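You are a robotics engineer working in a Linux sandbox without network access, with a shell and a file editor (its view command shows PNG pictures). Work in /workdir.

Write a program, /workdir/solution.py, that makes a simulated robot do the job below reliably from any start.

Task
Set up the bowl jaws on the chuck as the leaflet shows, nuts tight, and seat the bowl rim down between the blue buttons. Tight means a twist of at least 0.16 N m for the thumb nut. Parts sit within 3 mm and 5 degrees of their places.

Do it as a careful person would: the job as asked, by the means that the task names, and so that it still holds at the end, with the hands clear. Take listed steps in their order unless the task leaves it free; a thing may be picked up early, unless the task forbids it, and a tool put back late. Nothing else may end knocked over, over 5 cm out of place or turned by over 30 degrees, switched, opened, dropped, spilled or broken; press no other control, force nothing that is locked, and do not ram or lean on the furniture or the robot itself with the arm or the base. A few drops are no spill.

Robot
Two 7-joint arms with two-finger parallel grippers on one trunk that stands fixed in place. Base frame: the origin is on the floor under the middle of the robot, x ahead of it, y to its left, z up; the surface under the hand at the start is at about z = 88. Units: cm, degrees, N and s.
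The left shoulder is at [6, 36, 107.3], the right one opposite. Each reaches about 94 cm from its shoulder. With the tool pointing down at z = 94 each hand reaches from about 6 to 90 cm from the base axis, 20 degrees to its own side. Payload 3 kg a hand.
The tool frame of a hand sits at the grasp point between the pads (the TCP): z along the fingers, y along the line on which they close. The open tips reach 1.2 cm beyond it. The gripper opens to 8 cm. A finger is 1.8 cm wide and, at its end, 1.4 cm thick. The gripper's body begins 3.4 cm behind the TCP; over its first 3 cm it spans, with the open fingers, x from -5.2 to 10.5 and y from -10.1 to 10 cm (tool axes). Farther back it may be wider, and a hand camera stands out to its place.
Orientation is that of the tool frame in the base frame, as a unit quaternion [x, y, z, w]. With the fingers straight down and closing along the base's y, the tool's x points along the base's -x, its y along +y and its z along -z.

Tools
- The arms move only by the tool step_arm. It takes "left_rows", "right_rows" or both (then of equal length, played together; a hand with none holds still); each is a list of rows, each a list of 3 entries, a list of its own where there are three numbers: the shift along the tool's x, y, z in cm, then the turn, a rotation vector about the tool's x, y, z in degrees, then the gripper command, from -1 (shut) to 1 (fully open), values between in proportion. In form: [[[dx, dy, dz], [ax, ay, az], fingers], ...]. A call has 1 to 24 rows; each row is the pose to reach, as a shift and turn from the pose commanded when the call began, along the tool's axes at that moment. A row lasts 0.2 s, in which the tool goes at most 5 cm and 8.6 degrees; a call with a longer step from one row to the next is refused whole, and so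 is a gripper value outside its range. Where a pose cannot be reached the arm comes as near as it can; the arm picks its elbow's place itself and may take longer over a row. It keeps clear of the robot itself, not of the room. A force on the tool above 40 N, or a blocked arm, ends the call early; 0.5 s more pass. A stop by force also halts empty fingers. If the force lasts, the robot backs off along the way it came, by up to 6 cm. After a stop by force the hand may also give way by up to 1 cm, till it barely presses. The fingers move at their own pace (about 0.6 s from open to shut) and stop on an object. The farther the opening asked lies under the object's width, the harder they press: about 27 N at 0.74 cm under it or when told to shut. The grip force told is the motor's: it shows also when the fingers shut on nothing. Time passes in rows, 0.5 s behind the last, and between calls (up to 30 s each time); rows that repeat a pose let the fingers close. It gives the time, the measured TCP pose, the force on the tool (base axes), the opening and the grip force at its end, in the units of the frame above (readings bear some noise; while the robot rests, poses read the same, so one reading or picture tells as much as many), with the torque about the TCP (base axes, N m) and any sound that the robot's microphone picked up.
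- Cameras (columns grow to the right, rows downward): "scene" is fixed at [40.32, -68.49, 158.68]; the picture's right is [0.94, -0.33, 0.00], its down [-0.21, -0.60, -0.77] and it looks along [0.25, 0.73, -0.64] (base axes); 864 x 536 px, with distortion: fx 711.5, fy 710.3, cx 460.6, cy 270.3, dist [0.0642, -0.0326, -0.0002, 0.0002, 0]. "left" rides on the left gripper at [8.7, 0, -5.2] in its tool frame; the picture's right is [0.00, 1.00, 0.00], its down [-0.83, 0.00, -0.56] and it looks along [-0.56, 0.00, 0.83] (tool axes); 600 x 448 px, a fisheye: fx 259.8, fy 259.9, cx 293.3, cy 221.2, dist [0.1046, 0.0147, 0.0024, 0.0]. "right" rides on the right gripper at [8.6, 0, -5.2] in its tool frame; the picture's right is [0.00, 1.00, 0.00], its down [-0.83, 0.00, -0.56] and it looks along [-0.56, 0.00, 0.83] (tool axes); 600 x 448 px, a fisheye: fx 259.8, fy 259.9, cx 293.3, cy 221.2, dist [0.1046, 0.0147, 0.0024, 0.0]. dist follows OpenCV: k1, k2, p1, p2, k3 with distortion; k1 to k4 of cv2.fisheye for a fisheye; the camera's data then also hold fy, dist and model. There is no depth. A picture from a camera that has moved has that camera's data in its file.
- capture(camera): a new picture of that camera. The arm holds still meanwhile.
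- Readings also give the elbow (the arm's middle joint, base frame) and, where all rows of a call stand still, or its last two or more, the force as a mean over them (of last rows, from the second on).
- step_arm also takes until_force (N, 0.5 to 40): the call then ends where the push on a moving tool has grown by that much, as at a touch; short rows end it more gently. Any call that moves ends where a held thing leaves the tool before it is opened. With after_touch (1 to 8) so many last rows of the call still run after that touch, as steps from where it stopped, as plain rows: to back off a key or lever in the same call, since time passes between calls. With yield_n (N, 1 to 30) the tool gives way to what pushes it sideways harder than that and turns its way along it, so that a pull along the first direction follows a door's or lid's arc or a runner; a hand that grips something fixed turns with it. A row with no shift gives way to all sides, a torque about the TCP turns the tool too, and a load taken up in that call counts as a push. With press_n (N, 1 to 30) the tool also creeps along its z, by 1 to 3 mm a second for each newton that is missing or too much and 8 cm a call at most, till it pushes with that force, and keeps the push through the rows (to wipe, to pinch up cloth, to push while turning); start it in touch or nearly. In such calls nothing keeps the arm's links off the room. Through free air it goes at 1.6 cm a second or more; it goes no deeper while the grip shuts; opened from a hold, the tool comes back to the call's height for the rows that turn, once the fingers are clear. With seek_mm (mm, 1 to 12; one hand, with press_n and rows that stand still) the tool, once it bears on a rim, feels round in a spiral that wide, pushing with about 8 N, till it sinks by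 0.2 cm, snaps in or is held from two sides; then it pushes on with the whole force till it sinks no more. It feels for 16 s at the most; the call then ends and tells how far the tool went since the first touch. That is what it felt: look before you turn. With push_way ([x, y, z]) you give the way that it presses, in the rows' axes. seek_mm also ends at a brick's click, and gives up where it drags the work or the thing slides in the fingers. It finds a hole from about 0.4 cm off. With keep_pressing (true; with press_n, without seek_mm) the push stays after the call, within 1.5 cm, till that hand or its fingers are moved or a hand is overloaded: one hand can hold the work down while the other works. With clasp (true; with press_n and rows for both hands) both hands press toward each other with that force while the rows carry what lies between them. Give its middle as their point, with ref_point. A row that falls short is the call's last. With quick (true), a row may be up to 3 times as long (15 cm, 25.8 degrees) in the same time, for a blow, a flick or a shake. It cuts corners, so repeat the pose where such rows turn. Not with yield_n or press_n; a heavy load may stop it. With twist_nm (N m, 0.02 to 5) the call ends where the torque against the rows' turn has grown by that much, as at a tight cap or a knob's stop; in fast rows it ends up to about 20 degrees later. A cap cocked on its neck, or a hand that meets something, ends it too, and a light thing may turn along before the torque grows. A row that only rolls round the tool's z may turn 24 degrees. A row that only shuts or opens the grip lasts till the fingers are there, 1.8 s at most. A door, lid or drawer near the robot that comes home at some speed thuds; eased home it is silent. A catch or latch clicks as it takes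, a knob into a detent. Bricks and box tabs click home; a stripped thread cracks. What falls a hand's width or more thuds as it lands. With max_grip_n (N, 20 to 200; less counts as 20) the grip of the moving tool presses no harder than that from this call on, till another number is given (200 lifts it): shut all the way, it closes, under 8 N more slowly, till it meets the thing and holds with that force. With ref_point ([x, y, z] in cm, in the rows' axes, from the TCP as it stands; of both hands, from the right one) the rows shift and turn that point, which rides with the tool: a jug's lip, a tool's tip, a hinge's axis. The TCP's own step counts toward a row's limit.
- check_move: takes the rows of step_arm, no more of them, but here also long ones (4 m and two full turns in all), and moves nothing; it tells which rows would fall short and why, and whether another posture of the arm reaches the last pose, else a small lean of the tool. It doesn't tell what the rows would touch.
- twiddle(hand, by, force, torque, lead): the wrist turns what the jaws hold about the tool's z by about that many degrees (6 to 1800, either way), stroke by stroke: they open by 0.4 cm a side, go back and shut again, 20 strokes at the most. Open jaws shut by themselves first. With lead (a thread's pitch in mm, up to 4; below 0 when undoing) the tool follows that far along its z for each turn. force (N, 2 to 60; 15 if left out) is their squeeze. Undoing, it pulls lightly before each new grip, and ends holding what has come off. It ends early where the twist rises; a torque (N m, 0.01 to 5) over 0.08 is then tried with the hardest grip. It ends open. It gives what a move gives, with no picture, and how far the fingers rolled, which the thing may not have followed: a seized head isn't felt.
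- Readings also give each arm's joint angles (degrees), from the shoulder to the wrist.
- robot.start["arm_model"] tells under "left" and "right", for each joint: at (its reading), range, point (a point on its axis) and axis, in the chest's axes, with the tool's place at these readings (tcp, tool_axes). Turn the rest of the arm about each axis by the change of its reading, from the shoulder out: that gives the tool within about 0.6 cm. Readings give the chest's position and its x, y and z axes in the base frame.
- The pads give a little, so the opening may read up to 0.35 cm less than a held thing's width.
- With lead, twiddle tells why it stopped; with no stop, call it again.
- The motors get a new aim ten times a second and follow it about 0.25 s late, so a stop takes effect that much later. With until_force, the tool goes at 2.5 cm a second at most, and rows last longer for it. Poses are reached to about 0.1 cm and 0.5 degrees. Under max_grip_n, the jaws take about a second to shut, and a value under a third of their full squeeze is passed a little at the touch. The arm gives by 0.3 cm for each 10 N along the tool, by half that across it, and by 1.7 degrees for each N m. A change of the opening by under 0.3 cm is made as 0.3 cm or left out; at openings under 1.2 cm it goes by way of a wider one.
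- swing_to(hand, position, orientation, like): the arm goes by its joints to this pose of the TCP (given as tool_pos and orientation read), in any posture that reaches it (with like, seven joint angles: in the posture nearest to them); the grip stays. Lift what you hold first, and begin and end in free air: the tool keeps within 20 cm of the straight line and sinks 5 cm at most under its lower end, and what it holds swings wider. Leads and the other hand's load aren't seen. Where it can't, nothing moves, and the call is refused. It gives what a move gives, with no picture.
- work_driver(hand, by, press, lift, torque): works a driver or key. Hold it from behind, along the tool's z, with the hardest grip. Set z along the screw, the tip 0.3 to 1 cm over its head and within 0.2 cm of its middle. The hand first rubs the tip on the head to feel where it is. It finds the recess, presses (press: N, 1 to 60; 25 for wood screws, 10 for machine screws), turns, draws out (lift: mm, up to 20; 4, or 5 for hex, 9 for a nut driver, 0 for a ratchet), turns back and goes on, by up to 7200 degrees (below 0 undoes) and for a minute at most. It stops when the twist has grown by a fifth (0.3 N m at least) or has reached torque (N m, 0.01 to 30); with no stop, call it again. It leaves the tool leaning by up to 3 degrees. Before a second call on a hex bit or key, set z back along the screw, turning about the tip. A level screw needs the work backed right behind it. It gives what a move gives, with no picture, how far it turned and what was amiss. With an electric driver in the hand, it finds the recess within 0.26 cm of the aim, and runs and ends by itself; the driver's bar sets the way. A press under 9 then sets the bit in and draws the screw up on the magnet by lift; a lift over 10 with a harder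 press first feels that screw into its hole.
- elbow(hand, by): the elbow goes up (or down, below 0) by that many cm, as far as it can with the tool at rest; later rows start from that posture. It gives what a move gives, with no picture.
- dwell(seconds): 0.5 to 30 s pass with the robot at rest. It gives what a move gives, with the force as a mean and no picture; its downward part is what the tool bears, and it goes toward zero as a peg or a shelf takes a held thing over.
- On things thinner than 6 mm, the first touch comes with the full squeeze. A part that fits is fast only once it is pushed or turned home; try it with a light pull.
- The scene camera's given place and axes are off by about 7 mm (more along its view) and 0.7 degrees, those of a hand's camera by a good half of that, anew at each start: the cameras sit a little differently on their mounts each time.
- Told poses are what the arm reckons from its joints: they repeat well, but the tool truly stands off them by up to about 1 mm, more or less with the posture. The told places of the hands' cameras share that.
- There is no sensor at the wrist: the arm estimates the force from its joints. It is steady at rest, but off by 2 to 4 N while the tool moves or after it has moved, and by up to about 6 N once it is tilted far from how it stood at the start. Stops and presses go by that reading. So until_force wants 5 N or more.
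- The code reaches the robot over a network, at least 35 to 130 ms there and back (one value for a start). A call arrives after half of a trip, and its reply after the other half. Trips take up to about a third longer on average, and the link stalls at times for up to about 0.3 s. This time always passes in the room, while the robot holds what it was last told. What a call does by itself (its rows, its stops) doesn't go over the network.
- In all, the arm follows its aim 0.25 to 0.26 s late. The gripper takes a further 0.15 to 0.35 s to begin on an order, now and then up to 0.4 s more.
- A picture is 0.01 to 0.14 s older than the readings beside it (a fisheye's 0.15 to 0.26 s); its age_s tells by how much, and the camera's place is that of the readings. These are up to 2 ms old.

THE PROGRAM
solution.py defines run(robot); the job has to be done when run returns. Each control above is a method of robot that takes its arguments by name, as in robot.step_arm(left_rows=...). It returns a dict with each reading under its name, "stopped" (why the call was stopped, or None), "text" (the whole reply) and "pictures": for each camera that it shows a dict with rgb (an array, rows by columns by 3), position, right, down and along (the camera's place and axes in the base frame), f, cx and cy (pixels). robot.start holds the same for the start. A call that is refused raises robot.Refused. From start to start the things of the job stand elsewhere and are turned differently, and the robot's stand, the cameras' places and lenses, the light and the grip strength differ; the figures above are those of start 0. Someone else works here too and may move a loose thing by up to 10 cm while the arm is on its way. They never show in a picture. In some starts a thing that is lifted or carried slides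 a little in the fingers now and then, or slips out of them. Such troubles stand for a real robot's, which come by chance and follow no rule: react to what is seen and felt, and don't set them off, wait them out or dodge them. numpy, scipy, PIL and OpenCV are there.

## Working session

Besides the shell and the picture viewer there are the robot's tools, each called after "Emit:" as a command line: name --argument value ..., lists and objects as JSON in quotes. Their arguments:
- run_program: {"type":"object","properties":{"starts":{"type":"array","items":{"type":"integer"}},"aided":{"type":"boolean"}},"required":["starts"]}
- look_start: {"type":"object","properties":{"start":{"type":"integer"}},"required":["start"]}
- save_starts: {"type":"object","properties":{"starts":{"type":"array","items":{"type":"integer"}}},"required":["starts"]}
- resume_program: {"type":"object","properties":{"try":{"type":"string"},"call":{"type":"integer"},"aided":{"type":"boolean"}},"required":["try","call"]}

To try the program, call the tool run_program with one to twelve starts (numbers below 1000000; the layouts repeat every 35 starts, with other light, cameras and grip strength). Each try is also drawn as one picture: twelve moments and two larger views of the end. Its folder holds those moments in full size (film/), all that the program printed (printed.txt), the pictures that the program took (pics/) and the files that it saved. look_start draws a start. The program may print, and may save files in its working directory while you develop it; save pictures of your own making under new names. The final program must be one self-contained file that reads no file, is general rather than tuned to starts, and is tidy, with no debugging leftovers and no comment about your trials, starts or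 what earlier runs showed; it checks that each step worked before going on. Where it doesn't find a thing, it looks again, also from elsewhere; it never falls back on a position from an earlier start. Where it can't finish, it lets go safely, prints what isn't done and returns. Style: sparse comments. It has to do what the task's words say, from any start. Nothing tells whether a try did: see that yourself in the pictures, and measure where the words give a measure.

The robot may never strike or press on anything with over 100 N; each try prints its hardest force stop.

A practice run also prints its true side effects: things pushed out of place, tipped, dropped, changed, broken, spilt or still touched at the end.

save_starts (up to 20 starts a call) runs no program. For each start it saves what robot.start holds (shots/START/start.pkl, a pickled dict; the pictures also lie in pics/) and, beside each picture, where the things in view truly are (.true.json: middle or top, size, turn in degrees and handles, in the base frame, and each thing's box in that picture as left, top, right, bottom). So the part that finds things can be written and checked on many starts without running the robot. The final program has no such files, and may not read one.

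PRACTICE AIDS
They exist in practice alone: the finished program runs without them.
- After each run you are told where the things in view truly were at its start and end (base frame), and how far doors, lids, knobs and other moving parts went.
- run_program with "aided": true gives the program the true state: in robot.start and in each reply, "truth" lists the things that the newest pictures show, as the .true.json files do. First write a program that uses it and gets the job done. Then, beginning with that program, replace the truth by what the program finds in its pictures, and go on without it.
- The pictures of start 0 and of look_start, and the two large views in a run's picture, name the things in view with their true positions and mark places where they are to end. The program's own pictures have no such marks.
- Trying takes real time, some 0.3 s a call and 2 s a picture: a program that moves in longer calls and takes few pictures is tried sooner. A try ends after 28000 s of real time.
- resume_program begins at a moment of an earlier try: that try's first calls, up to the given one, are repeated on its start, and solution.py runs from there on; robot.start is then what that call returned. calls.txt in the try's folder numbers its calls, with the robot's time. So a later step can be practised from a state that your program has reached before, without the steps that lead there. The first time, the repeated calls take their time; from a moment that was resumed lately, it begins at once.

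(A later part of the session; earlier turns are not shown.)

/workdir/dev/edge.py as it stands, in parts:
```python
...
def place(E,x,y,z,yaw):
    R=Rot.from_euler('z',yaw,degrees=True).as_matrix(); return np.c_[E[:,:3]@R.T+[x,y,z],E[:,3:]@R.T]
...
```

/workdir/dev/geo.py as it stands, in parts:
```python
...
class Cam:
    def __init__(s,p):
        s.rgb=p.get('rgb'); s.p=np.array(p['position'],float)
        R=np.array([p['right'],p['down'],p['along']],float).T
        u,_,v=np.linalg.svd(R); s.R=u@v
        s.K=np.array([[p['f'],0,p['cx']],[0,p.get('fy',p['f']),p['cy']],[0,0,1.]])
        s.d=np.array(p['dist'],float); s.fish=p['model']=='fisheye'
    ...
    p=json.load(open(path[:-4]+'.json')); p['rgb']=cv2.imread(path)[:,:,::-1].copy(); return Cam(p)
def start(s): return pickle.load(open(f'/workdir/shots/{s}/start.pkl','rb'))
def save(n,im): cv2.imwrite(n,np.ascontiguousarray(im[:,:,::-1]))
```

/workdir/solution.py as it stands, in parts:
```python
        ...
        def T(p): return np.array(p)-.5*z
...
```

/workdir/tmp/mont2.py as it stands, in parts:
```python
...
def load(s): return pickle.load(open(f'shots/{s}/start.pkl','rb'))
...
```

View /workdir/tmp/s.png

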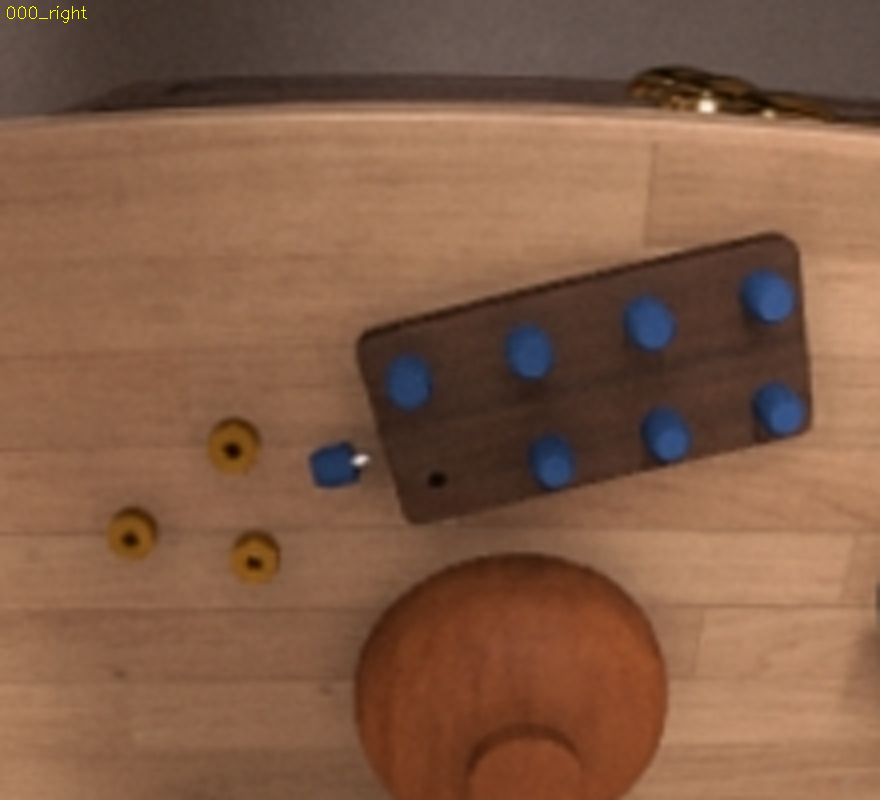

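```bash
mkdir -p /workdir/src; cd /workdir/src; cat > a_shapes.py <<'E'
"""Fits four jaws, four thumb nuts, eight buttons and the bowl to the chuck, in the leaflet's order.

Lengths are in cm and angles in degrees. A hand pose is (x, y, z, yaw, tilt, roll): at yaw 0 the
camera is on the robot's side, and a positive tilt leans the fingers toward the camera.
"""
import copy
import itertools

import cv2
import numpy as np
from scipy.optimize import least_squares
from scipy.spatial import cKDTree
from scipy.spatial.transform import Rotation

TABLE = 88.0
RACK = TABLE + 1.5
SLIDE = TABLE + 8.9
PLATE = SLIDE + 0.8
BOSS = SLIDE + 2.0
STUD_TIP = SLIDE + 3.5
STUD_R, HOLE_R, JAW_R = 4.3, 8.6, 11.35
COUNT = {'jaw': 4, 'nut': 4, 'button': 8, 'bowl': 1}
UP = np.array([0., 0., 1.])
norm = np.linalg.norm
rng = np.random.default_rng(0)


class GiveUp(Exception):
    pass


def turn(vector):
    return Rotation.from_rotvec(vector, degrees=True).as_matrix()


def polar(r, angle, z=0.):
    return np.array([r * np.cos(np.radians(angle)), r * np.sin(np.radians(angle)), z])


def bearing(v):
    return np.degrees(np.arctan2(v[1], v[0]))


def wrap(angle):
    return (angle + 180) % 360 - 180


def axes(pose):
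    angles = np.asarray(pose, float)[..., 3:] + [0, 180, 0]
    return Rotation.from_euler('ZYZ', angles, degrees=True).as_matrix()


def shifted(pose, by):
    return np.r_[pose[:3] + by, pose[3:]]


# Shapes. An edge sample is a point, its tangent and the direction from which it can be seen.

def circle(r, z, n, at=(0, 0, 0), span=(0, 360)):
    angles = span[0] + (span[1] - span[0]) * (np.arange(n) + .5) / n
    return np.array([np.r_[polar(r, a, z) + at, polar(1, a + 90), UP] for a in angles])


def prism(corners, low, high, step=.45):
    corners, out = np.array(corners, float)[:, :2], []
    for a, b in zip(corners, np.roll(corners, -1, 0)):
        n = max(1, round(norm(b - a) / step))
        t = np.r_[(b - a) / norm(b - a), 0]
        for k in (np.arange(n) + .5) / n:
            p = a + (b - a) * k
            out += [np.r_[p, high, t, UP], np.r_[p, low, t, np.cross(t, UP)]]
    return np.array(out)


def slab(corners, low, high, step=.6):
    outline = np.array(corners, np.float32)[:, :2].copy()
    grid = itertools.product(*(np.arange(a, b, step) for a, b in zip(outline.min(0), outline.max(0))))
    inside = [p for p in grid if cv2.pointPolygonTest(outline, (float(p[0]), float(p[1])), False) > 0]
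    return np.vstack([prism(corners, low, high)[:, :3]] + [[*p, z] for p in inside for z in (low, high)])


def turned(profile, step, at=(0, 0, 0)):
    profile, out = np.array(profile, float), []
    for a, b in zip(profile, profile[1:]):
        for r, z in np.linspace(a, b, int(norm(b - a) / step) + 2)[:-1]:
            out.append(circle(r, z, int(2 * np.pi * r / step) + 1, at)[:, :3])
    return np.vstack(out + [circle(*profile[-1], 8, at)[:, :3]])


def rectangle(x0, x1, half):
    return [(x0, -half), (x1, -half), (x1, half), (x0, half)]


def fourfold(samples):
    return np.vstack([(samples.reshape(-1, 3) @ turn(UP * a).T).reshape(samples.shape) for a in (0, 90, 180, 270)])


SECTOR = [(1.2, -.95)] + [polar(JAW_R, a)[:2] for a in np.linspace(-44.1, 44.1, 19)] + [(1.2, .95)]
PROFILE = {
    'nut': [(1.0, 0), (1.1, .1), (1.1, 1.1), (1.0, 1.2)],
    'button': [(.9, 0), (.9, 1.5), (.65, 1.85)],
    'bowl': [(7.65, 0), (7.55, 1.2), (7.1, 2.6), (6.2, 4.0), (4.9, 5.1), (3.5, 5.8), (2.2, 6.15)],
}
FOOT = [(2.2, 6.15), (2.2, 7.2), (0, 7.2)]
PEG = [(0, -.7), (.3, -.7), (.3, 0)]
RINGS = {kind: np.vstack([circle(r, z, 36)[:, :3] for r, z in p]) for kind, p in PROFILE.items()}
EDGES = {
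    'jaw': np.vstack([prism(SECTOR, 0, .8), prism(rectangle(1.3, 5.5, 1.), .8, 2., .3)]
                     + [circle(.33, 2., 10, (x, 0, 0)) for x in (2.1, STUD_R)]
                     + [circle(.38, .8, 10, polar(r, a)) for r in (6.8, HOLE_R, 10.4) for a in (-22.5, 22.5)]),
    'chuck': fourfold(np.vstack([prism(rectangle(1.2, 7.5, 1.1), 8., 8.9), circle(5.5, 8., 10, span=(18, 72))])),
    'nut': np.vstack([circle(1.05, 1.2, 14), circle(.4, 1.2, 10)]),
    'button': np.array([[x, y, z, 0, 0, 1, -y, x, 0] for z in (-.55, -.4, -.25)
                        for x, y, _ in circle(.3, 0, 12)[:, :3]]),
    'bowl': circle(2.2, 7.2, 48),
}
CLOUD = {
    'jaw': np.vstack([slab(SECTOR, 0, .8), slab(rectangle(1.3, 5.5, 1.), 1.4, 2.)]),
    'chuck': np.vstack([turned([(6.2, 0), (6.2, 1), (5.5, 1), (5.5, 8), (0, 8)], 1.), fourfold(np.vstack([
        slab(rectangle(1.2, 7.5, 1.1), 8., 8.9), turned([(.3, 8.9), (.3, 12.4)], .5, (STUD_R, 0, 0)),
        turned([(.3, 8.9), (.2, 10.4)], .5, (2.1, 0, 0))]))]),
    'nut': turned(PROFILE['nut'] + [(0, 1.2)], .5),
    'button': turned(PEG + PROFILE['button'] + [(0, 1.85)], .5),
    'bowl': turned(PROFILE['bowl'] + FOOT, .8),
    'rack': slab(rectangle(-4.6, 4.6, 9.5), .5, 1.5),
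    'leaflet': np.array([[.5 * z, y, z] for z in np.arange(0, 29, 1.2) for y in np.arange(-21.6, 22, 1.2)]),
}
MIDDLE = {'jaw': (STUD_R, 0, 1.4), 'nut': (0, 0, .6), 'button': (0, 0, .92), 'bowl': (0, 0, 6.7)}


class Thing:
    def __init__(self, kind, p, R=np.eye(3)):
        self.kind, self.p, self.R = kind, np.array(p, float), R
        self.score, self.failures = 0., 0

    @property
    def middle(self):
        return self.carry(np.array(MIDDLE.get(self.kind, (0, 0, 0))))

    @property
    def yaw(self):
        return bearing(self.R[:, 0])

    @property
    def lean(self):
        return np.degrees(np.arccos(np.clip(self.R[2, 2], -1, 1)))

    @property
    def cloud(self):
        return self.carry(CLOUD[self.kind])

    def carry(self, points):
        return points @ self.R.T + self.p

    def mapped(self, p, R):
        other = copy.copy(self)
        other.p, other.R = p + R @ self.p, R @ self.R
        return other

    def nudged(self, shift, spin=(0, 0, 0)):
        R = turn(spin)
        return self.mapped(self.middle + shift - R @ self.middle, R)


def hand_boxes(width):
    """The hand as boxes in the tool frame (low corner, high corner, margin), mirrored in y."""
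    y = width / 2
    return [((-.9, y, -1.), (.9, y + 1.4, 1.2), .08), ((-1.05, y + .2, -3.4), (1.05, y + 2.7, -.9), .15),
            ((-2., -1, -5), (2., 10.2, -3.4), .35), ((-3.2, -1, -11), (3.2, 10.2, -4.7), .35),
            ((-5.2, -1, -12), (0, 2.4, -3.8), .3), ((7., -1, -7.7), (10.8, 1.4, -3.7), .5),
            ((5., -1, -8.8), (7.5, .6, -5.8), .4), ((2., -1, -10.5), (5.5, .6, -7.3), .4),
            ((-5., -1, -29), (5., 5., -10.5), .5)]
E
cat > b_vision.py <<'E'


# Vision

class Eye:
    """A hand camera's mounting error, its arm's offset and the colour in which it sees the table."""

    def __init__(self):
        self.mount, self.offset, self.wood = np.zeros(6), np.zeros(3), np.zeros(3)


class View:
    def __init__(self, picture, eye, tool, width):
        self.picture, self.eye, self.tool, self.width = picture, eye, tool, width
        u, _, v = np.linalg.svd(np.array([picture[k] for k in ('right', 'down', 'along')]).T)
        self.told_p, self.told_R = np.array(picture['position'], float), u @ v
        self.f = np.array([picture['f'], picture['fy']])
        self.c = np.array([picture['cx'], picture['cy']])
        self.lens = np.r_[np.array(picture['dist'], float)[3::-1], 1]
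        rgb = np.asarray(picture['rgb'], np.float32)
        self.logs = [np.log(cv2.GaussianBlur(rgb, (0, 0), s) + 8) for s in (.6, 1.5)]
        self.masks = {}
        self.aim(np.zeros(6), np.zeros(3))
        self.clear = np.zeros(rgb.shape[:2], np.uint8)
        cv2.circle(self.clear, tuple(int(c) for c in self.c), 318, 1, -1)
        self.clear[:3] = self.clear[:, :3] = self.clear[:, -3:] = self.clear[388:] = 0
        for (low, high, _), side in itertools.product(hand_boxes(width)[:2], (1, -1)):
            corners = np.array(list(itertools.product(*zip(low, high)))) * [1, side, 1]
            hull = cv2.convexHull(self.project(corners @ tool[1].T + tool[0]).astype(np.int32))
            cv2.fillConvexPoly(self.clear, hull, 0)
        self.aim(eye.mount, eye.offset)

    def aim(self, mount, offset):
        self.p = self.told_p + self.told_R @ mount[:3] + offset
        self.R = self.told_R @ turn(mount[3:])

    def project(self, points):
        q = (points - self.p) @ self.R
        r = np.hypot(q[..., 0], q[..., 1]) + 1e-9
        angle = np.minimum(np.arctan2(r, q[..., 2]), 1.7)
        return q[..., :2] * (angle * np.polyval(self.lens, angle ** 2) / r)[..., None] * self.f + self.c

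    def rays(self, pixels):
        m = (np.asarray(pixels, float) - self.c) / self.f
        r = norm(m, axis=-1, keepdims=True) + 1e-9
        table = np.linspace(0, 1.7, 600)
        angle = np.interp(r, table * np.polyval(self.lens, table ** 2), table)
        return np.concatenate([m / r * np.sin(angle), np.cos(angle)], -1) @ self.R.T

    def on_level(self, pixels, z):
        ray = self.rays(pixels)
        return self.p + ray * (z - self.p[2]) / np.minimum(ray[..., 2:], -1e-3)

    def sees(self, points):
        return sample(self.clear, self.project(points).reshape(1, -1, 2), cv2.INTER_NEAREST)[0] > 0

    def plan(self, image, grid):
        """The image as seen from above on a grid of points, and where it is not hidden by the hand."""
        pixels = self.project(grid)
        return sample(image, pixels), sample(self.clear, pixels, cv2.INTER_NEAREST) > 0

    def mask(self, kind):
        """How much each pixel has the colour of that kind of thing, from 0 to 1."""
        if kind not in self.masks:
            r, g, b = np.moveaxis(self.logs[0] - self.eye.wood, 2, 0)
            value = {'button': lambda: (b - r - .6) / .6,
                     'nut': lambda: np.minimum((g - b - .5 * np.maximum(r - g, 0) - .12) / .35, (.5 - r + g) / .2),
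                     'bowl': lambda: np.minimum((r - g - .12) / .2, (g - b - .02) / .1),
                     'jaw': lambda: np.minimum((b - r - .1) / .2, (.95 - b + r) / .15),
                     'chuck': lambda: (-.9 - r) / .5,
                     'wood': lambda: np.minimum((.3 - abs(b - r)) / .15, (g + .9) / .3)}[kind]()
            self.masks[kind] = np.clip(value, 0, 1).astype(np.float32)
        return self.masks[kind]

    def contrast(self, kind, pixels, across, outline):
        """How clearly an edge runs through each pixel; outline samples must have the colour inside."""
        logs = self.logs[int(norm(across[0]) > 1.8)]
        step = norm(sample(logs, pixels + across) - sample(logs, pixels - across), axis=-1)
        value = .7 * step / (step + .25)
        if outline:
            mask, pixels, across = self.mask(kind), pixels[:, :outline], across[:outline]
            value[:, :outline] = sample(mask, pixels - across) - sample(mask, pixels + across)
        return value


def sample(image, pixels, how=cv2.INTER_LINEAR):
    return cv2.remap(image, np.ascontiguousarray(pixels, np.float32), None, how)


def level_grid(low, high, z, step):
    x, y = np.meshgrid(np.arange(low[0], high[0], step), np.arange(low[1], high[1], step), indexing='ij')
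    return np.dstack([x, y, np.full_like(x, z)])


def visible_edges(view, thing):
    """Model points that should lie on edges, their normals in the picture and how many are outline."""
    edges = EDGES[thing.kind]
    points, tangents = thing.carry(edges[:, :3]), edges[:, 3:6] @ thing.R.T
    toward = (view.p - points) / norm(view.p - points, axis=1, keepdims=True)
    facing = (edges[:, 6:] @ thing.R.T * toward).sum(1)
    keep = facing > .15
    if thing.kind == 'button':
        keep = (abs(facing) < .08) & (toward @ thing.R[:, 2] < .3)
    points, tangents, outline = points[keep], tangents[keep], 0
    if thing.kind in RINGS:
        rings = thing.carry(RINGS[thing.kind])
        hull = rings[cv2.convexHull(view.project(rings).astype(np.float32), returnPoints=False)[:, 0]]
        sides = np.roll(hull, -1, 0) - hull
        run = np.r_[0, np.cumsum(norm(view.project(hull + sides) - view.project(hull), axis=1))]
        outline = 60
        at = np.interp((np.arange(outline) + .5) / outline * run[-1], run, np.arange(len(run)))
        i = at.astype(int)
        points = np.vstack([hull[i] + sides[i] * (at - i)[:, None], points])
        tangents = np.vstack([sides[i], tangents])
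    along = view.project(points + .01 * tangents) - view.project(points)
    normals = along[:, ::-1] * [1, -1] / (norm(along, axis=1, keepdims=True) + 1e-12)
    seen = view.sees(points)
    return points[seen], normals[seen], int(seen[:outline].sum())


def fit(views, thing, spread, frame=np.eye(3), rounds=10, tries=240):
    """Moves a copy of the thing onto the pictures' edges. spread: doubt in its shift and turn."""
    spread = np.array(spread, float)
    x, sigma = np.zeros(6), spread.copy()
    for k in range(rounds + 1):
        now = thing.nudged(frame @ x[:3], frame @ x[3:])
        steps = sigma * rng.standard_normal((tries if k < rounds else 1, 6))
        steps[0] = 0
        total, count = np.zeros(len(steps)), 0
        for view in views:
            points, normals, outline = visible_edges(view, now)
            if len(points) < 15:
                continue
            pixels, arm = view.project(points), np.radians(points - now.middle)
            moves = np.array([np.broadcast_to(a, arm.shape) for a in frame.T] + [np.cross(a, arm) for a in frame.T])
            slope = (view.project(points + .01 * moves) - pixels) / .01
            gap = np.clip(.6 * np.sqrt(((slope * sigma[:, None, None]) ** 2).sum(0).mean()), 1.2, 4)
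            gap = gap if k < rounds else 1.5
            total += view.contrast(thing.kind, pixels + np.tensordot(steps, slope, 1), normals * gap, outline).sum(1)
            count += len(points)
        total /= max(count, 1)
        if k == rounds or not count:
            now.score = total[0]
            return now
        total -= .004 * (((x + steps) / np.maximum(spread, 1e-9)) ** 2).sum(1)
        best = steps[np.argsort(-total)[:tries // 12]]
        x, sigma = x + best.mean(0), .25 * sigma + .85 * best.std(0)
E
cd /workdir; cat > dev/kit.py <<'E'
import sys,json,glob,pickle,os,time,re
import numpy as np, cv2
def source():
    return ''.join(open(f).read() for f in sorted(glob.glob('/workdir/src/[a-z]_*.py')))
exec(compile(source(),'src','exec'),globals())
MOUNT_R=np.array([[0,1,0],[-.8257,0,-.5641],[-.5641,0,.8257]]).T
def loadview(path,eye,width=8.):
    p=json.load(open(path[:-4]+'.json')); p['rgb']=cv2.imread(path)[:,:,::-1].copy()
    return mkview(p,eye,width)
def mkview(p,eye,width=8.):
    R=np.array([p[k] for k in ('right','down','along')]).T@MOUNT_R.T
    return View(p,eye,(np.array(p['position'])-R@[8.65,0,-5.2],R),width)
def save(n,im): cv2.imwrite(n,np.ascontiguousarray(im[:,:,::-1]))
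def tile(ims,cols):
    h=max(i.shape[0] for i in ims); w=max(i.shape[1] for i in ims)
    ims=[cv2.copyMakeBorder(i,0,h-i.shape[0],0,w-i.shape[1],0) for i in ims]
    while len(ims)%cols: ims.append(ims[0]*0)
    return np.vstack([np.hstack(ims[i:i+cols]) for i in range(0,len(ims),cols)])
def overlay(v,things,size=400,pad=12,text='',img=None):
    things=things if isinstance(things,list) else [things]
    P=[visible_edges(v,t)[0] for t in things]; P=np.vstack(P)
    if not len(P): P=things[0].cloud
    uv=v.project(P); rgb=v.picture['rgb'] if img is None else img
    lo=np.clip(uv.min(0)-pad,0,[590,440]).astype(int); hi=np.clip(uv.max(0)+pad,lo+5,[600,448]).astype(int)
    k=size/max(hi-lo); im=cv2.resize(rgb[lo[1]:hi[1],lo[0]:hi[0]],None,fx=k,fy=k,interpolation=cv2.INTER_CUBIC)
    for p in (uv-lo+.5)*k-.5: cv2.circle(im,tuple(np.round(p).astype(int).tolist()),1,(0,255,0),-1)
    cv2.putText(im,text,(3,14),0,.45,(255,255,0),1)
    return im
def show(t): return f'{t.kind} p={t.p.round(2)} yaw={t.yaw:.1f} lean={t.lean:.1f} s={t.score:.2f}'
def start(s): return pickle.load(open(f'/workdir/shots/{s}/start.pkl','rb'))
def woodof(v):
    im,ok=v.plan(v.logs[1],level_grid((58,-25),(86,35),TABLE,.5)); im=im[ok]
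    return np.median(im-im[:,1:2],0)+np.median(im[:,1])
E
cat > tmp/a.py <<'E'
import sys; sys.path.insert(0,'/workdir/dev')
from kit import *
e=Eye(); e.mount=np.load('/workdir/tmp/xl0.npy'); P='/workdir/runs/004_start0/pics/%03d_left.png'
e.wood=woodof(loadview(P%0,e)); print(np.exp(e.wood))
ims=[]
j=Thing('jaw',np.r_[63,29.7,88]-polar(6.35,-79),turn(UP*-79))
for n in (3,5,8):
    v=loadview(P%n,e); t=time.time(); f=fit([v],j,(.4,.4,0,0,0,3)); print(show(f),time.time()-t); ims.append(overlay(v,f,600))
c=Thing('chuck',[70.3,10,88])
for n in (12,14,17):
    v=loadview(P%n,e); f=fit([v],c,(.4,.4,0,0,0,3)); print(show(f)); ims.append(overlay(v,f,600))
save('/workdir/tmp/s.png',tile(ims,3))
E
python tmp/a.py
```

```text
[163.6913   116.461716  84.702095]
jaw p=[61.77 35.97 88.  ] yaw=-79.6 lean=0.0 s=0.42 0.0235598087310791
jaw p=[61.75 35.9  88.  ] yaw=-79.2 lean=0.0 s=0.42 0.0207059383392334
jaw p=[61.83 35.92 88.  ] yaw=-79.1 lean=0.0 s=0.50 0.021795272827148438
chuck p=[70.35  9.94 88.  ] yaw=-0.1 lean=0.0 s=0.44
chuck p=[70.49  9.93 88.  ] yaw=-0.1 lean=0.0 s=0.43
chuck p=[70.58 10.14 88.  ] yaw=0.2 lean=0.0 s=0.44
```

View /workdir/tmp/s.png

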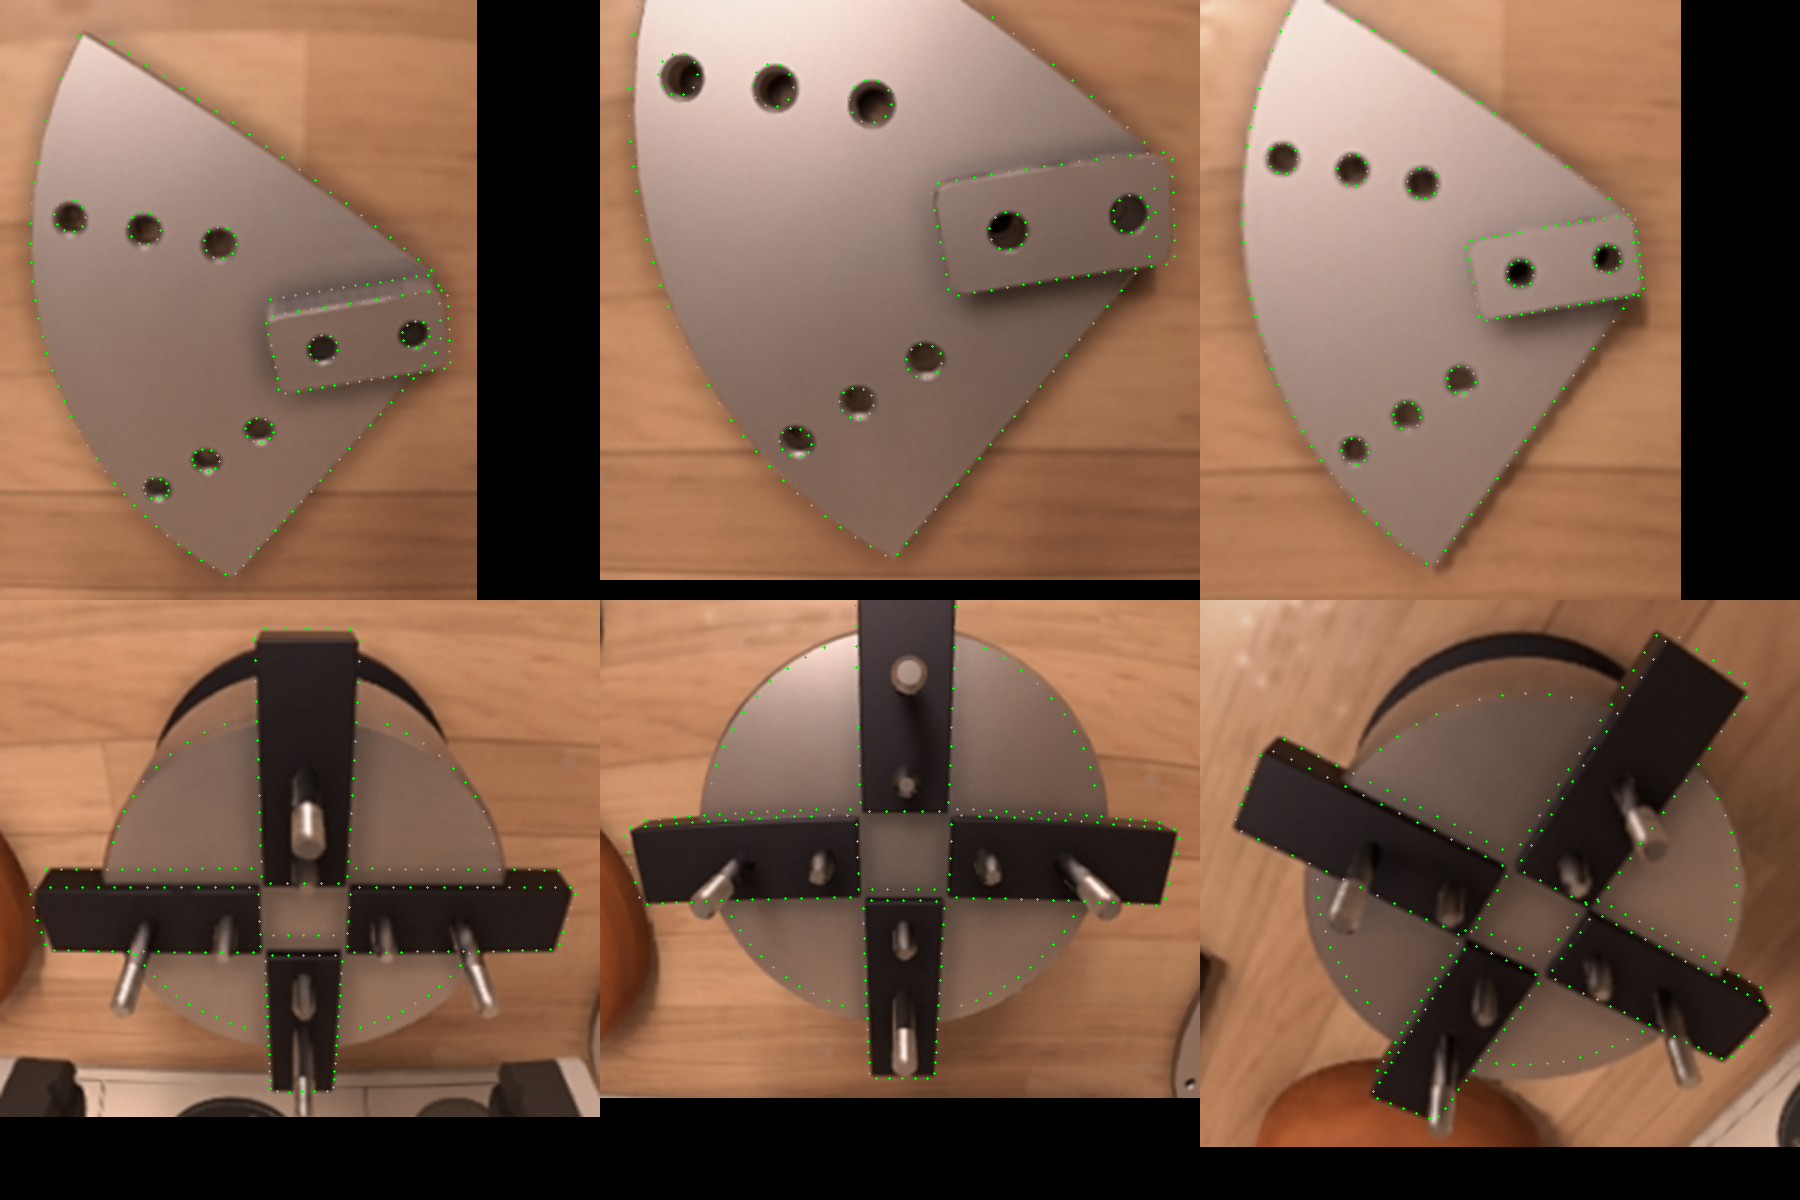

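```bash
cd /workdir; cat > tmp/a.py <<'E'
import sys; sys.path.insert(0,'/workdir/dev')
import kit
from kit import *
from scipy.optimize import minimize
e=Eye(); e.mount=np.load('/workdir/tmp/xl0.npy'); P='/workdir/runs/004_start0/pics/%03d_left.png'
e.wood=woodof(loadview(P%0,e))
def score(views,t,gap=1.2):
    s=0
    for v in views:
        p,n,o=visible_edges(v,t); s+=v.contrast(t.kind,v.project(p)[None],n*gap,o).mean()
    return s/len(views)
def nprism(c,lo,hi,ns):
    c=np.array(c,float)[:,:2]; out=[]
    for a,b,n in zip(c,np.roll(c,-1,0),ns):
        t=np.r_[(b-a)/norm(b-a),0]
        for k in (np.arange(n)+.5)/max(n,1):
            p=a+(b-a)*k; out+=[np.r_[p,hi,t,UP],np.r_[p,lo,t,np.cross(t,UP)]]
    return np.array(out)
def coord(f,x,steps,names):
    x=np.array(x,float)
    for it in range(5):
        for i in range(len(x)):
            d=np.linspace(-1,1,9)*steps[i]*.55**it; s=[f(np.r_[x[:i],x[i]+k,x[i+1:]]) for k in d]; x[i]+=d[np.argmax(s)]
    print({n:round(a,3) for n,a in zip(names,x)},f(x)); return x
V=[loadview(P%n,e) for n in (10,12,14,17,19)]
def fc(x):
    E=nprism(rectangle(x[4],x[5],x[6]),8.9-x[7],8.9,(14,5,14,5)); E=E[(E[:,2]>8.8)|(E[:,0]>5.7)]
    EDGES['chuck']=fourfold(np.vstack([E,circle(x[8],x[9],10,span=(18,72))]))
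    fc.t=Thing('chuck',[x[0],x[1],x[2]],turn(UP*x[3])); return score(V,fc.t)
x=coord(fc,[70.56,9.95,88,0,1.2,7.5,1.1,.9,5.5,8.85],[.15,.15,.15,.5,.15,.15,.1,.3,.2,.2],'x y z yaw r0 r1 half thick br bz'.split()); fc(x)
ims=[overlay(v,fc.t,600) for v in V[1:4]]
V=[loadview(P%n,e) for n in (3,5,8)]+[loadview('/workdir/runs/005_start0/pics/%03d_left.png'%n,e,4) for n in (3,6)]
def fj(x):
    R,off,ap,b0,b1,bh,h1,h2,r1,r2,ph,bz,hr=x[3:]
    a=45-np.degrees(off/R); y0=ap-off*2**.5
    S=[(ap,-y0)]+[polar(R,k)[:2] for k in np.linspace(-a,a,19)]+[(ap,y0)]
    EDGES['jaw']=np.vstack([nprism(S,0,ph,[22]+[2]*18+[22,4]),nprism(rectangle(b0,b1,bh),ph,bz,(14,7,14,7))]+[circle(r1,bz,12,(k,0,0)) for k in (h1,h2)]+[circle(r2,ph,12,polar(r+hr,k)) for r in (6.8,8.6,10.4) for k in (-22.5,22.5)])
    fj.t=Thing('jaw',[x[0],x[1],88],turn(UP*x[2])); return score(V,fj.t)
x=coord(fj,[61.8,35.92,-79.1,11.35,.18,1.2,1.3,5.5,1,2.15,4.3,.33,.4,.8,2,0],[.1,.1,.5,.1,.1,.15,.15,.1,.1,.1,.1,.05,.05,.1,.1,.001],'x y yaw R off ap b0 b1 bh h1 h2 r1 r2 ph bz hr'.split()); fj(x)
ims+=[overlay(v,fj.t,600) for v in (V[1],V[3],V[4])]
save('/workdir/tmp/s.png',tile(ims,3))
E
time python tmp/a.py
```

```text
{'x': np.float64(70.561), 'y': np.float64(9.971), 'z': np.float64(87.764), 'yaw': np.float64(0.071), 'r0': np.float64(1.175), 'r1': np.float64(7.485), 'half': np.float64(1.108), 'thick': np.float64(0.931), 'br': np.float64(5.566), 'bz': np.float64(8.711)} 0.49403256
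{'x': np.float64(61.797), 'y': np.float64(35.932), 'yaw': np.float64(-78.979), 'R': np.float64(11.388), 'off': np.float64(0.195), 'ap': np.float64(1.173), 'b0': np.float64(1.32), 'b1': np.float64(5.435), 'bh': np.float64(1.005), 'h1': np.float64(2.078), 'h2': np.float64(4.305), 'r1': np.float64(0.317), 'r2': np.float64(0.337), 'ph': np.float64(0.602), 'bz': np.float64(1.789), 'hr': np.float64(-0.0)} 0.43382087
real	0m7.146s
user	0m7.081s
sys	0m0.115s
```

View /workdir/tmp/s.png

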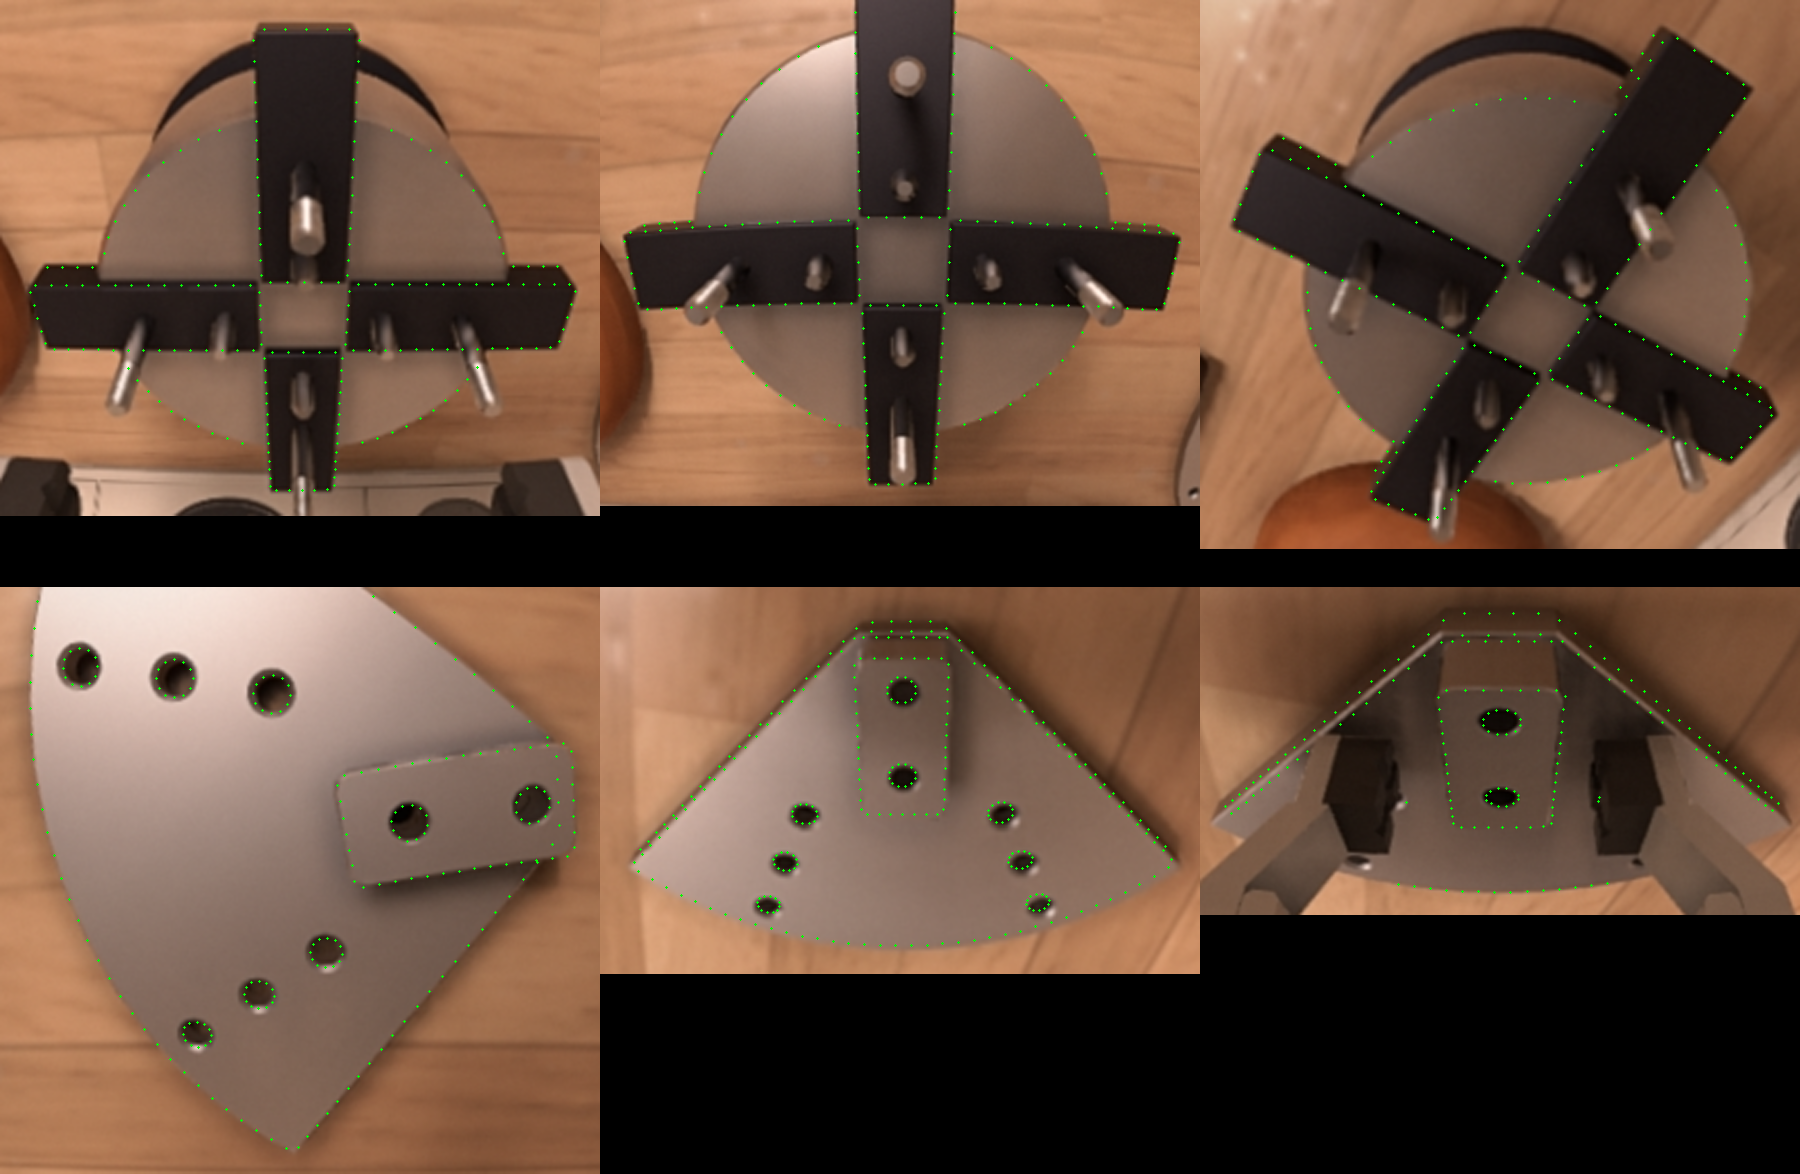

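```bash
cd /workdir/src; python - <<'E'
s=open('a_shapes.py').read()
s=s.replace("STUD_R, HOLE_R, JAW_R = 4.3, 8.6, 11.35","STUD_R, HOLE_R, JAW_R = 4.3, 8.6, 11.4")
s=s.replace("SECTOR = [(1.2, -.95)] + [polar(JAW_R, a)[:2] for a in np.linspace(-44.1, 44.1, 19)] + [(1.2, .95)]","SECTOR = [(1.2, -.92)] + [polar(JAW_R, a)[:2] for a in np.linspace(-44, 44, 19)] + [(1.2, .92)]\nRUNNER = prism(rectangle(1.2, 7.5, 1.1), 8., 8.9)")
s=s.replace("prism(rectangle(1.3, 5.5, 1.), .8, 2., .3)]","prism(rectangle(1.32, 5.46, 1.), .8, 2., .3)]")
s=s.replace("circle(.33, 2., 10,","circle(.32, 2., 10,").replace("circle(.38, .8, 10,","circle(.36, .77, 10,")
s=s.replace("    'chuck': fourfold(np.vstack([prism(rectangle(1.2, 7.5, 1.1), 8., 8.9), circle(5.5, 8., 10, span=(18, 72))])),",
"    'chuck': fourfold(np.vstack([RUNNER[(RUNNER[:, 2] > 8.5) | (RUNNER[:, 0] > 5.7)],\n                                 circle(5.55, 8.7, 10, span=(18, 72))])),")
s=s.replace("(5.5, 1), (5.5, 8), (0, 8)]","(5.6, 1), (5.6, 8.7), (0, 8.7)]")
open('a_shapes.py','w').write(s)
E
cat > c_find.py <<'E'


def wood_colour(view):
    logs, clear = view.plan(view.logs[1], level_grid((58, -25), (86, 35), TABLE, .5))
    logs = logs[clear]
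    return np.median(logs - logs[:, 1:2], 0) + np.median(logs[:, 1])


def grain(view):
    """Features of the table's grain: their places on the table, pixels and descriptors."""
    step, foot = .07, view.p[:2] + .6 * view.R[:2, 2] * (view.p[2] - TABLE)
    grid = level_grid(foot - 30, foot + 30, TABLE, step)
    logs, clear = view.plan(view.logs[0].mean(2), grid)
    bare = cv2.erode(np.uint8(clear & (view.plan(view.mask('wood'), grid)[0] > .3)), np.ones((13, 13)))
    detail = np.clip(128 + 900 * (logs - cv2.GaussianBlur(logs, (0, 0), 14)), 0, 255).astype(np.uint8)
    keys, descriptors = cv2.SIFT_create(2500, contrastThreshold=.02).detectAndCompute(detail, bare)
    if len(keys) < 2:
        return None
    places = np.array([[*(grid[0, 0, :2] + step * np.array(k.pt[::-1])), TABLE] for k in keys])
    return places, view.project(places), descriptors


def calibrate(views):
    """Finds the mounting error under which all views agree on the table's grain."""
    features, pairs = [grain(v) for v in views], []
    for (i, a), (j, b) in itertools.combinations(enumerate(features), 2):
        if a and b:
            near = cv2.compare(norm(a[0][:, None, :2].astype(np.float32) - b[0][:, :2].astype(np.float32), axis=2),
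                               1.6, cv2.CMP_LT)
            found = [m for m in cv2.BFMatcher().knnMatch(a[2], b[2], k=2, mask=near) if len(m) == 2]
            good = [(m.queryIdx, m.trainIdx) for m, n in found if m.distance < min(.65 * n.distance, 260)]
            if len(good) >= 8:
                pairs.append((views[i], a[1][[g[0] for g in good]], views[j], b[1][[g[1] for g in good]]))

    def misfit(mount):
        for view in views:
            view.aim(mount, view.eye.offset)
        parts = [mount / [.3, .3, .3, .4, .4, .4] * .3]
        for a, at_a, b, at_b in pairs:
            middle = (a.on_level(at_a, TABLE) + b.on_level(at_b, TABLE)) / 2
            parts += [(a.project(middle) - at_a).ravel(), (b.project(middle) - at_b).ravel()]
        return np.concatenate(parts)

    mount = np.zeros(6)
    for scale in (2., .4):
        mount = least_squares(misfit, mount, loss='cauchy', f_scale=scale).x
    views[0].eye.mount = mount
    return int((abs(misfit(mount)[6:]) < .5).sum() // 4)
E
cat > d_arm.py <<'E'


# Arms

def reachable(side, poses, spare):
    """Whether the arm, elbow up, takes each pose with so much reach to spare; and its wrist's place."""
    poses = np.atleast_2d(poses)
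    R = axes(poses)
    z = R[:, :, 2]
    flange = poses[:, :3] - 20.7 * z - [6, 36 * side, 107.3]
    forearm = flange / norm(flange, axis=1, keepdims=True)
    for _ in range(6):
        out = forearm - (forearm * z).sum(1, keepdims=True) * z
        out /= norm(out, axis=1, keepdims=True) + 1e-9
        wrist = flange - 8.8 * out
        far, heading = norm(wrist, axis=1), np.arctan2(wrist[:, 1], wrist[:, 0])
        bend = np.arccos(np.clip((39.28 ** 2 + far ** 2 - 32.66 ** 2) / (2 * 39.28 * far), -1, 1))
        pitch = np.arcsin(wrist[:, 2] / far) - bend - np.radians(12.1)
        forearm = np.c_[np.cos(pitch) * np.cos(heading), np.cos(pitch) * np.sin(heading), np.sin(pitch)]
    j6 = np.degrees(np.arccos((forearm * z).sum(1)))
    j5 = np.degrees(np.arccos((np.cross(forearm, out) * np.c_[np.sin(heading), -np.cos(heading), 0 * far]).sum(1)
                              .clip(-1, 1) * -1 / np.maximum(norm(np.cross(forearm, out), axis=1), 1e-6) * .999999))
    rough = poses[:, 3] - poses[:, 5] - np.degrees(heading)
    exact = np.degrees(np.arctan2((R[:, :, 1] * -out).sum(1), (R[:, :, 0] * -out).sum(1)))
    j7 = side * (rough + wrap(exact - rough))
    fine = (far < 71.94 - spare) & (far > 26) & (j6 > 16) & (j6 < 168) & (j5 < 125) & (j7 > -201) & (j7 < 111)
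    return fine, wrist + [6, 36 * side, 107.3], (j5, j6, j7, far)


def between(a, b, step, angle):
    """Poses from a (left out) to b, at most so far apart."""
    d = np.array(b, float) - a
    spin = norm(d[3:]) if not d[3:5].any() or not d[5] else abs(d[3:]).sum()
    n = max(1, int(np.ceil(max(norm(d[:3]) / step, spin / angle) - 1e-6)))
    return a + d * np.arange(1, n + 1)[:, None] / n


class Arm:
    def __init__(self, robot, name):
        self.robot, self.name, self.side = robot, name, 1 if name == 'left' else -1
        self.eye, self.reply, self.load = Eye(), robot.start, None
        self.opening = min(8., self.read('width'))
        self.pose = np.zeros(6)
        self.resync()

    def read(self, what):
        return self.reply[f'{self.name}_{what}']

    @property
    def tool(self):
        return self.read('tool_pos') + self.eye.offset, Rotation.from_quat(self.read('orientation')).as_matrix()

    def resync(self):
        self.commanded = self.tool
        self.pose = np.r_[self.tool[0], self.pose[3:]]

    def play(self, poses, opening=None, **options):
        """Sends the poses as rows; returns why the arm was stopped, if it was."""
        self.opening = self.opening if opening is None else opening
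        for i in range(0, len(poses), 24):
            part, (p, R) = np.array(poses[i:i + 24]), self.commanded
            spins = Rotation.from_matrix(R.T @ axes(part)).as_rotvec(degrees=True)
            rows = [[((q[:3] - p) @ R).tolist(), s.tolist(), self.opening / 4 - 1] for q, s in zip(part, spins)]
            self.reply = self.robot.step_arm(**{f'{self.name}_rows': rows}, **options)
            self.pose, self.commanded = part[-1], (part[-1, :3], axes(part[-1]))
            if self.reply['stopped'] or 'press_n' in options:
                p, R = self.tool
                self.pose = part[np.argmin(norm(part[:, :3] - p, axis=1) + 10 * norm(axes(part) - R, axis=(1, 2)))]
                self.resync()
            if self.reply['stopped']:
                return self.reply['stopped']
        return None

    def follow(self, path, step=4.5, rest=0, opening=None, **options):
        poses = [self.pose]
        for goal in path:
            poses += list(between(poses[-1], goal, step, 8.4))
        return self.play(poses[1:] + poses[-1:] * rest, opening, **options)

    def fingers(self, opening):
        return self.play([self.pose], opening)

    def look(self):
        picture = self.robot.capture(camera=self.name)['pictures'][self.name]
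        return self.view(picture)

    def view(self, picture):
        p, R = self.tool
        return View(picture, self.eye, (p - self.eye.offset, R), self.read('width'))
E
cd /workdir; cat > tmp/a.py <<'E'
import sys; sys.path.insert(0,'/workdir/dev')
from kit import *
for h in ('left','right'):
    e=Eye(); fs=sorted(glob.glob(f'/workdir/runs/004_start0/pics/*{h}.png'))
    e.wood=woodof(loadview(fs[0],e))
    for sub in ([range(len(fs)),(0,1,4,7),(0,3,5,7),(1,7,8)] if h=='left' else [range(len(fs)),(0,1,2,3),(1,4,5,6)]):
        e.mount=np.zeros(6); V=[loadview(fs[i],e) for i in sub]; t=time.time(); n=calibrate(V); print(h,list(sub),n,e.mount.round(3),round(time.time()-t,1))
# kinematics against the arm model
s=start(0)
for name,side in (('left',1),('right',-1)):
    m=s['arm_model'][name]
    for q in ([10,30,0,70,0,70,-100],[20,40,0,50,30,40,-170],[-10,20,0,90,-70,100,60],[15,20,0,90,100,60,-20]):
        p,R=np.array(m['tcp']),np.array(m['tool_axes']).T
        for i in range(6,-1,-1):
            T=turn(np.array(m['axis'][i])*(q[i]-m['at'][i])); p=m['point'][i]+T@(p-m['point'][i]); R=T@R
        a=Rotation.from_matrix(R).as_euler('ZYZ',degrees=True); pose=np.r_[p+[0,0,107.3],a[0],a[1]-180,a[2]]
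        for k in (-360,0,360):
            f,w,j=reachable(side,pose+[0,0,0,k,0,0],0)
            if abs(j[2][0]-q[6])<90: print(name,q,pose.round(),f,np.round(j,1).ravel())
E
python tmp/a.py
```

```text
left [0, 1, 2, 3, 4, 5, 6, 7, 8, 9, 10, 11] 5615 [ 0.115  0.04  -0.363  0.222  0.196  0.218] 7.3
left [0, 1, 4, 7] 333 [ 0.186 -0.048 -0.433  0.135  0.178  0.053] 1.2
left [0, 3, 5, 7] 431 [ 0.156 -0.136 -0.334 -0.083  0.072  0.346] 1.2
left [1, 7, 8] 124 [ 0.224  0.066 -0.446  0.287  0.039  0.245] 0.8
right [0, 1, 2, 3, 4, 5, 6, 7] 541 [-51.14    0.103   0.614  -0.186   0.538  -0.183] 3.5
right [0, 1, 2, 3] 121 [ 0.021 -0.147  0.434 -0.164  0.515 -0.254] 1.3
right [1, 4, 5, 6] 160 [-0.036 -0.057  0.318  0.16   0.484 -0.156] 1.2
left [10, 30, 0, 70, 0, 70, -100] [ 79.  23. 113. -10. -10. 100.] [False] [ 179.9   70.  -100.    66.9]
left [20, 40, 0, 50, 30, 40, -170] [ 86.   3. 129. -43. -56. 133.] [False] [ 150.    40.  -170.    70.5]
left [-10, 20, 0, 90, -70, 100, 60] [ 61.  67. 120. 117. -75.  54.] [ True] [ 69.9 100.   60.   61.4]
left [15, 20, 0, 90, 100, 60, -20] [ 75.   4. 125. -74. -88. -92.] [ True] [ 79.9  60.  -20.   61.4]
right [10, 30, 0, 70, 0, 70, -100] [  79.  -23.  113.   10.  -10. -100.] [False] [ 179.9   70.  -100.    66.9]
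right [20, 40, 0, 50, 30, 40, -170] [  86.   -3.  129.   43.  -56. -133.] [False] [ 150.    40.  -170.    70.5]
right [-10, 20, 0, 90, -70, 100, 60] [  61.  -67.  120. -117.  -75.  -54.] [ True] [ 69.9 100.   60.   61.4]
right [15, 20, 0, 90, 100, 60, -20] [ 75.  -4. 125.  74. -88.  92.] [ True] [ 79.9  60.  -20.   61.4]
```

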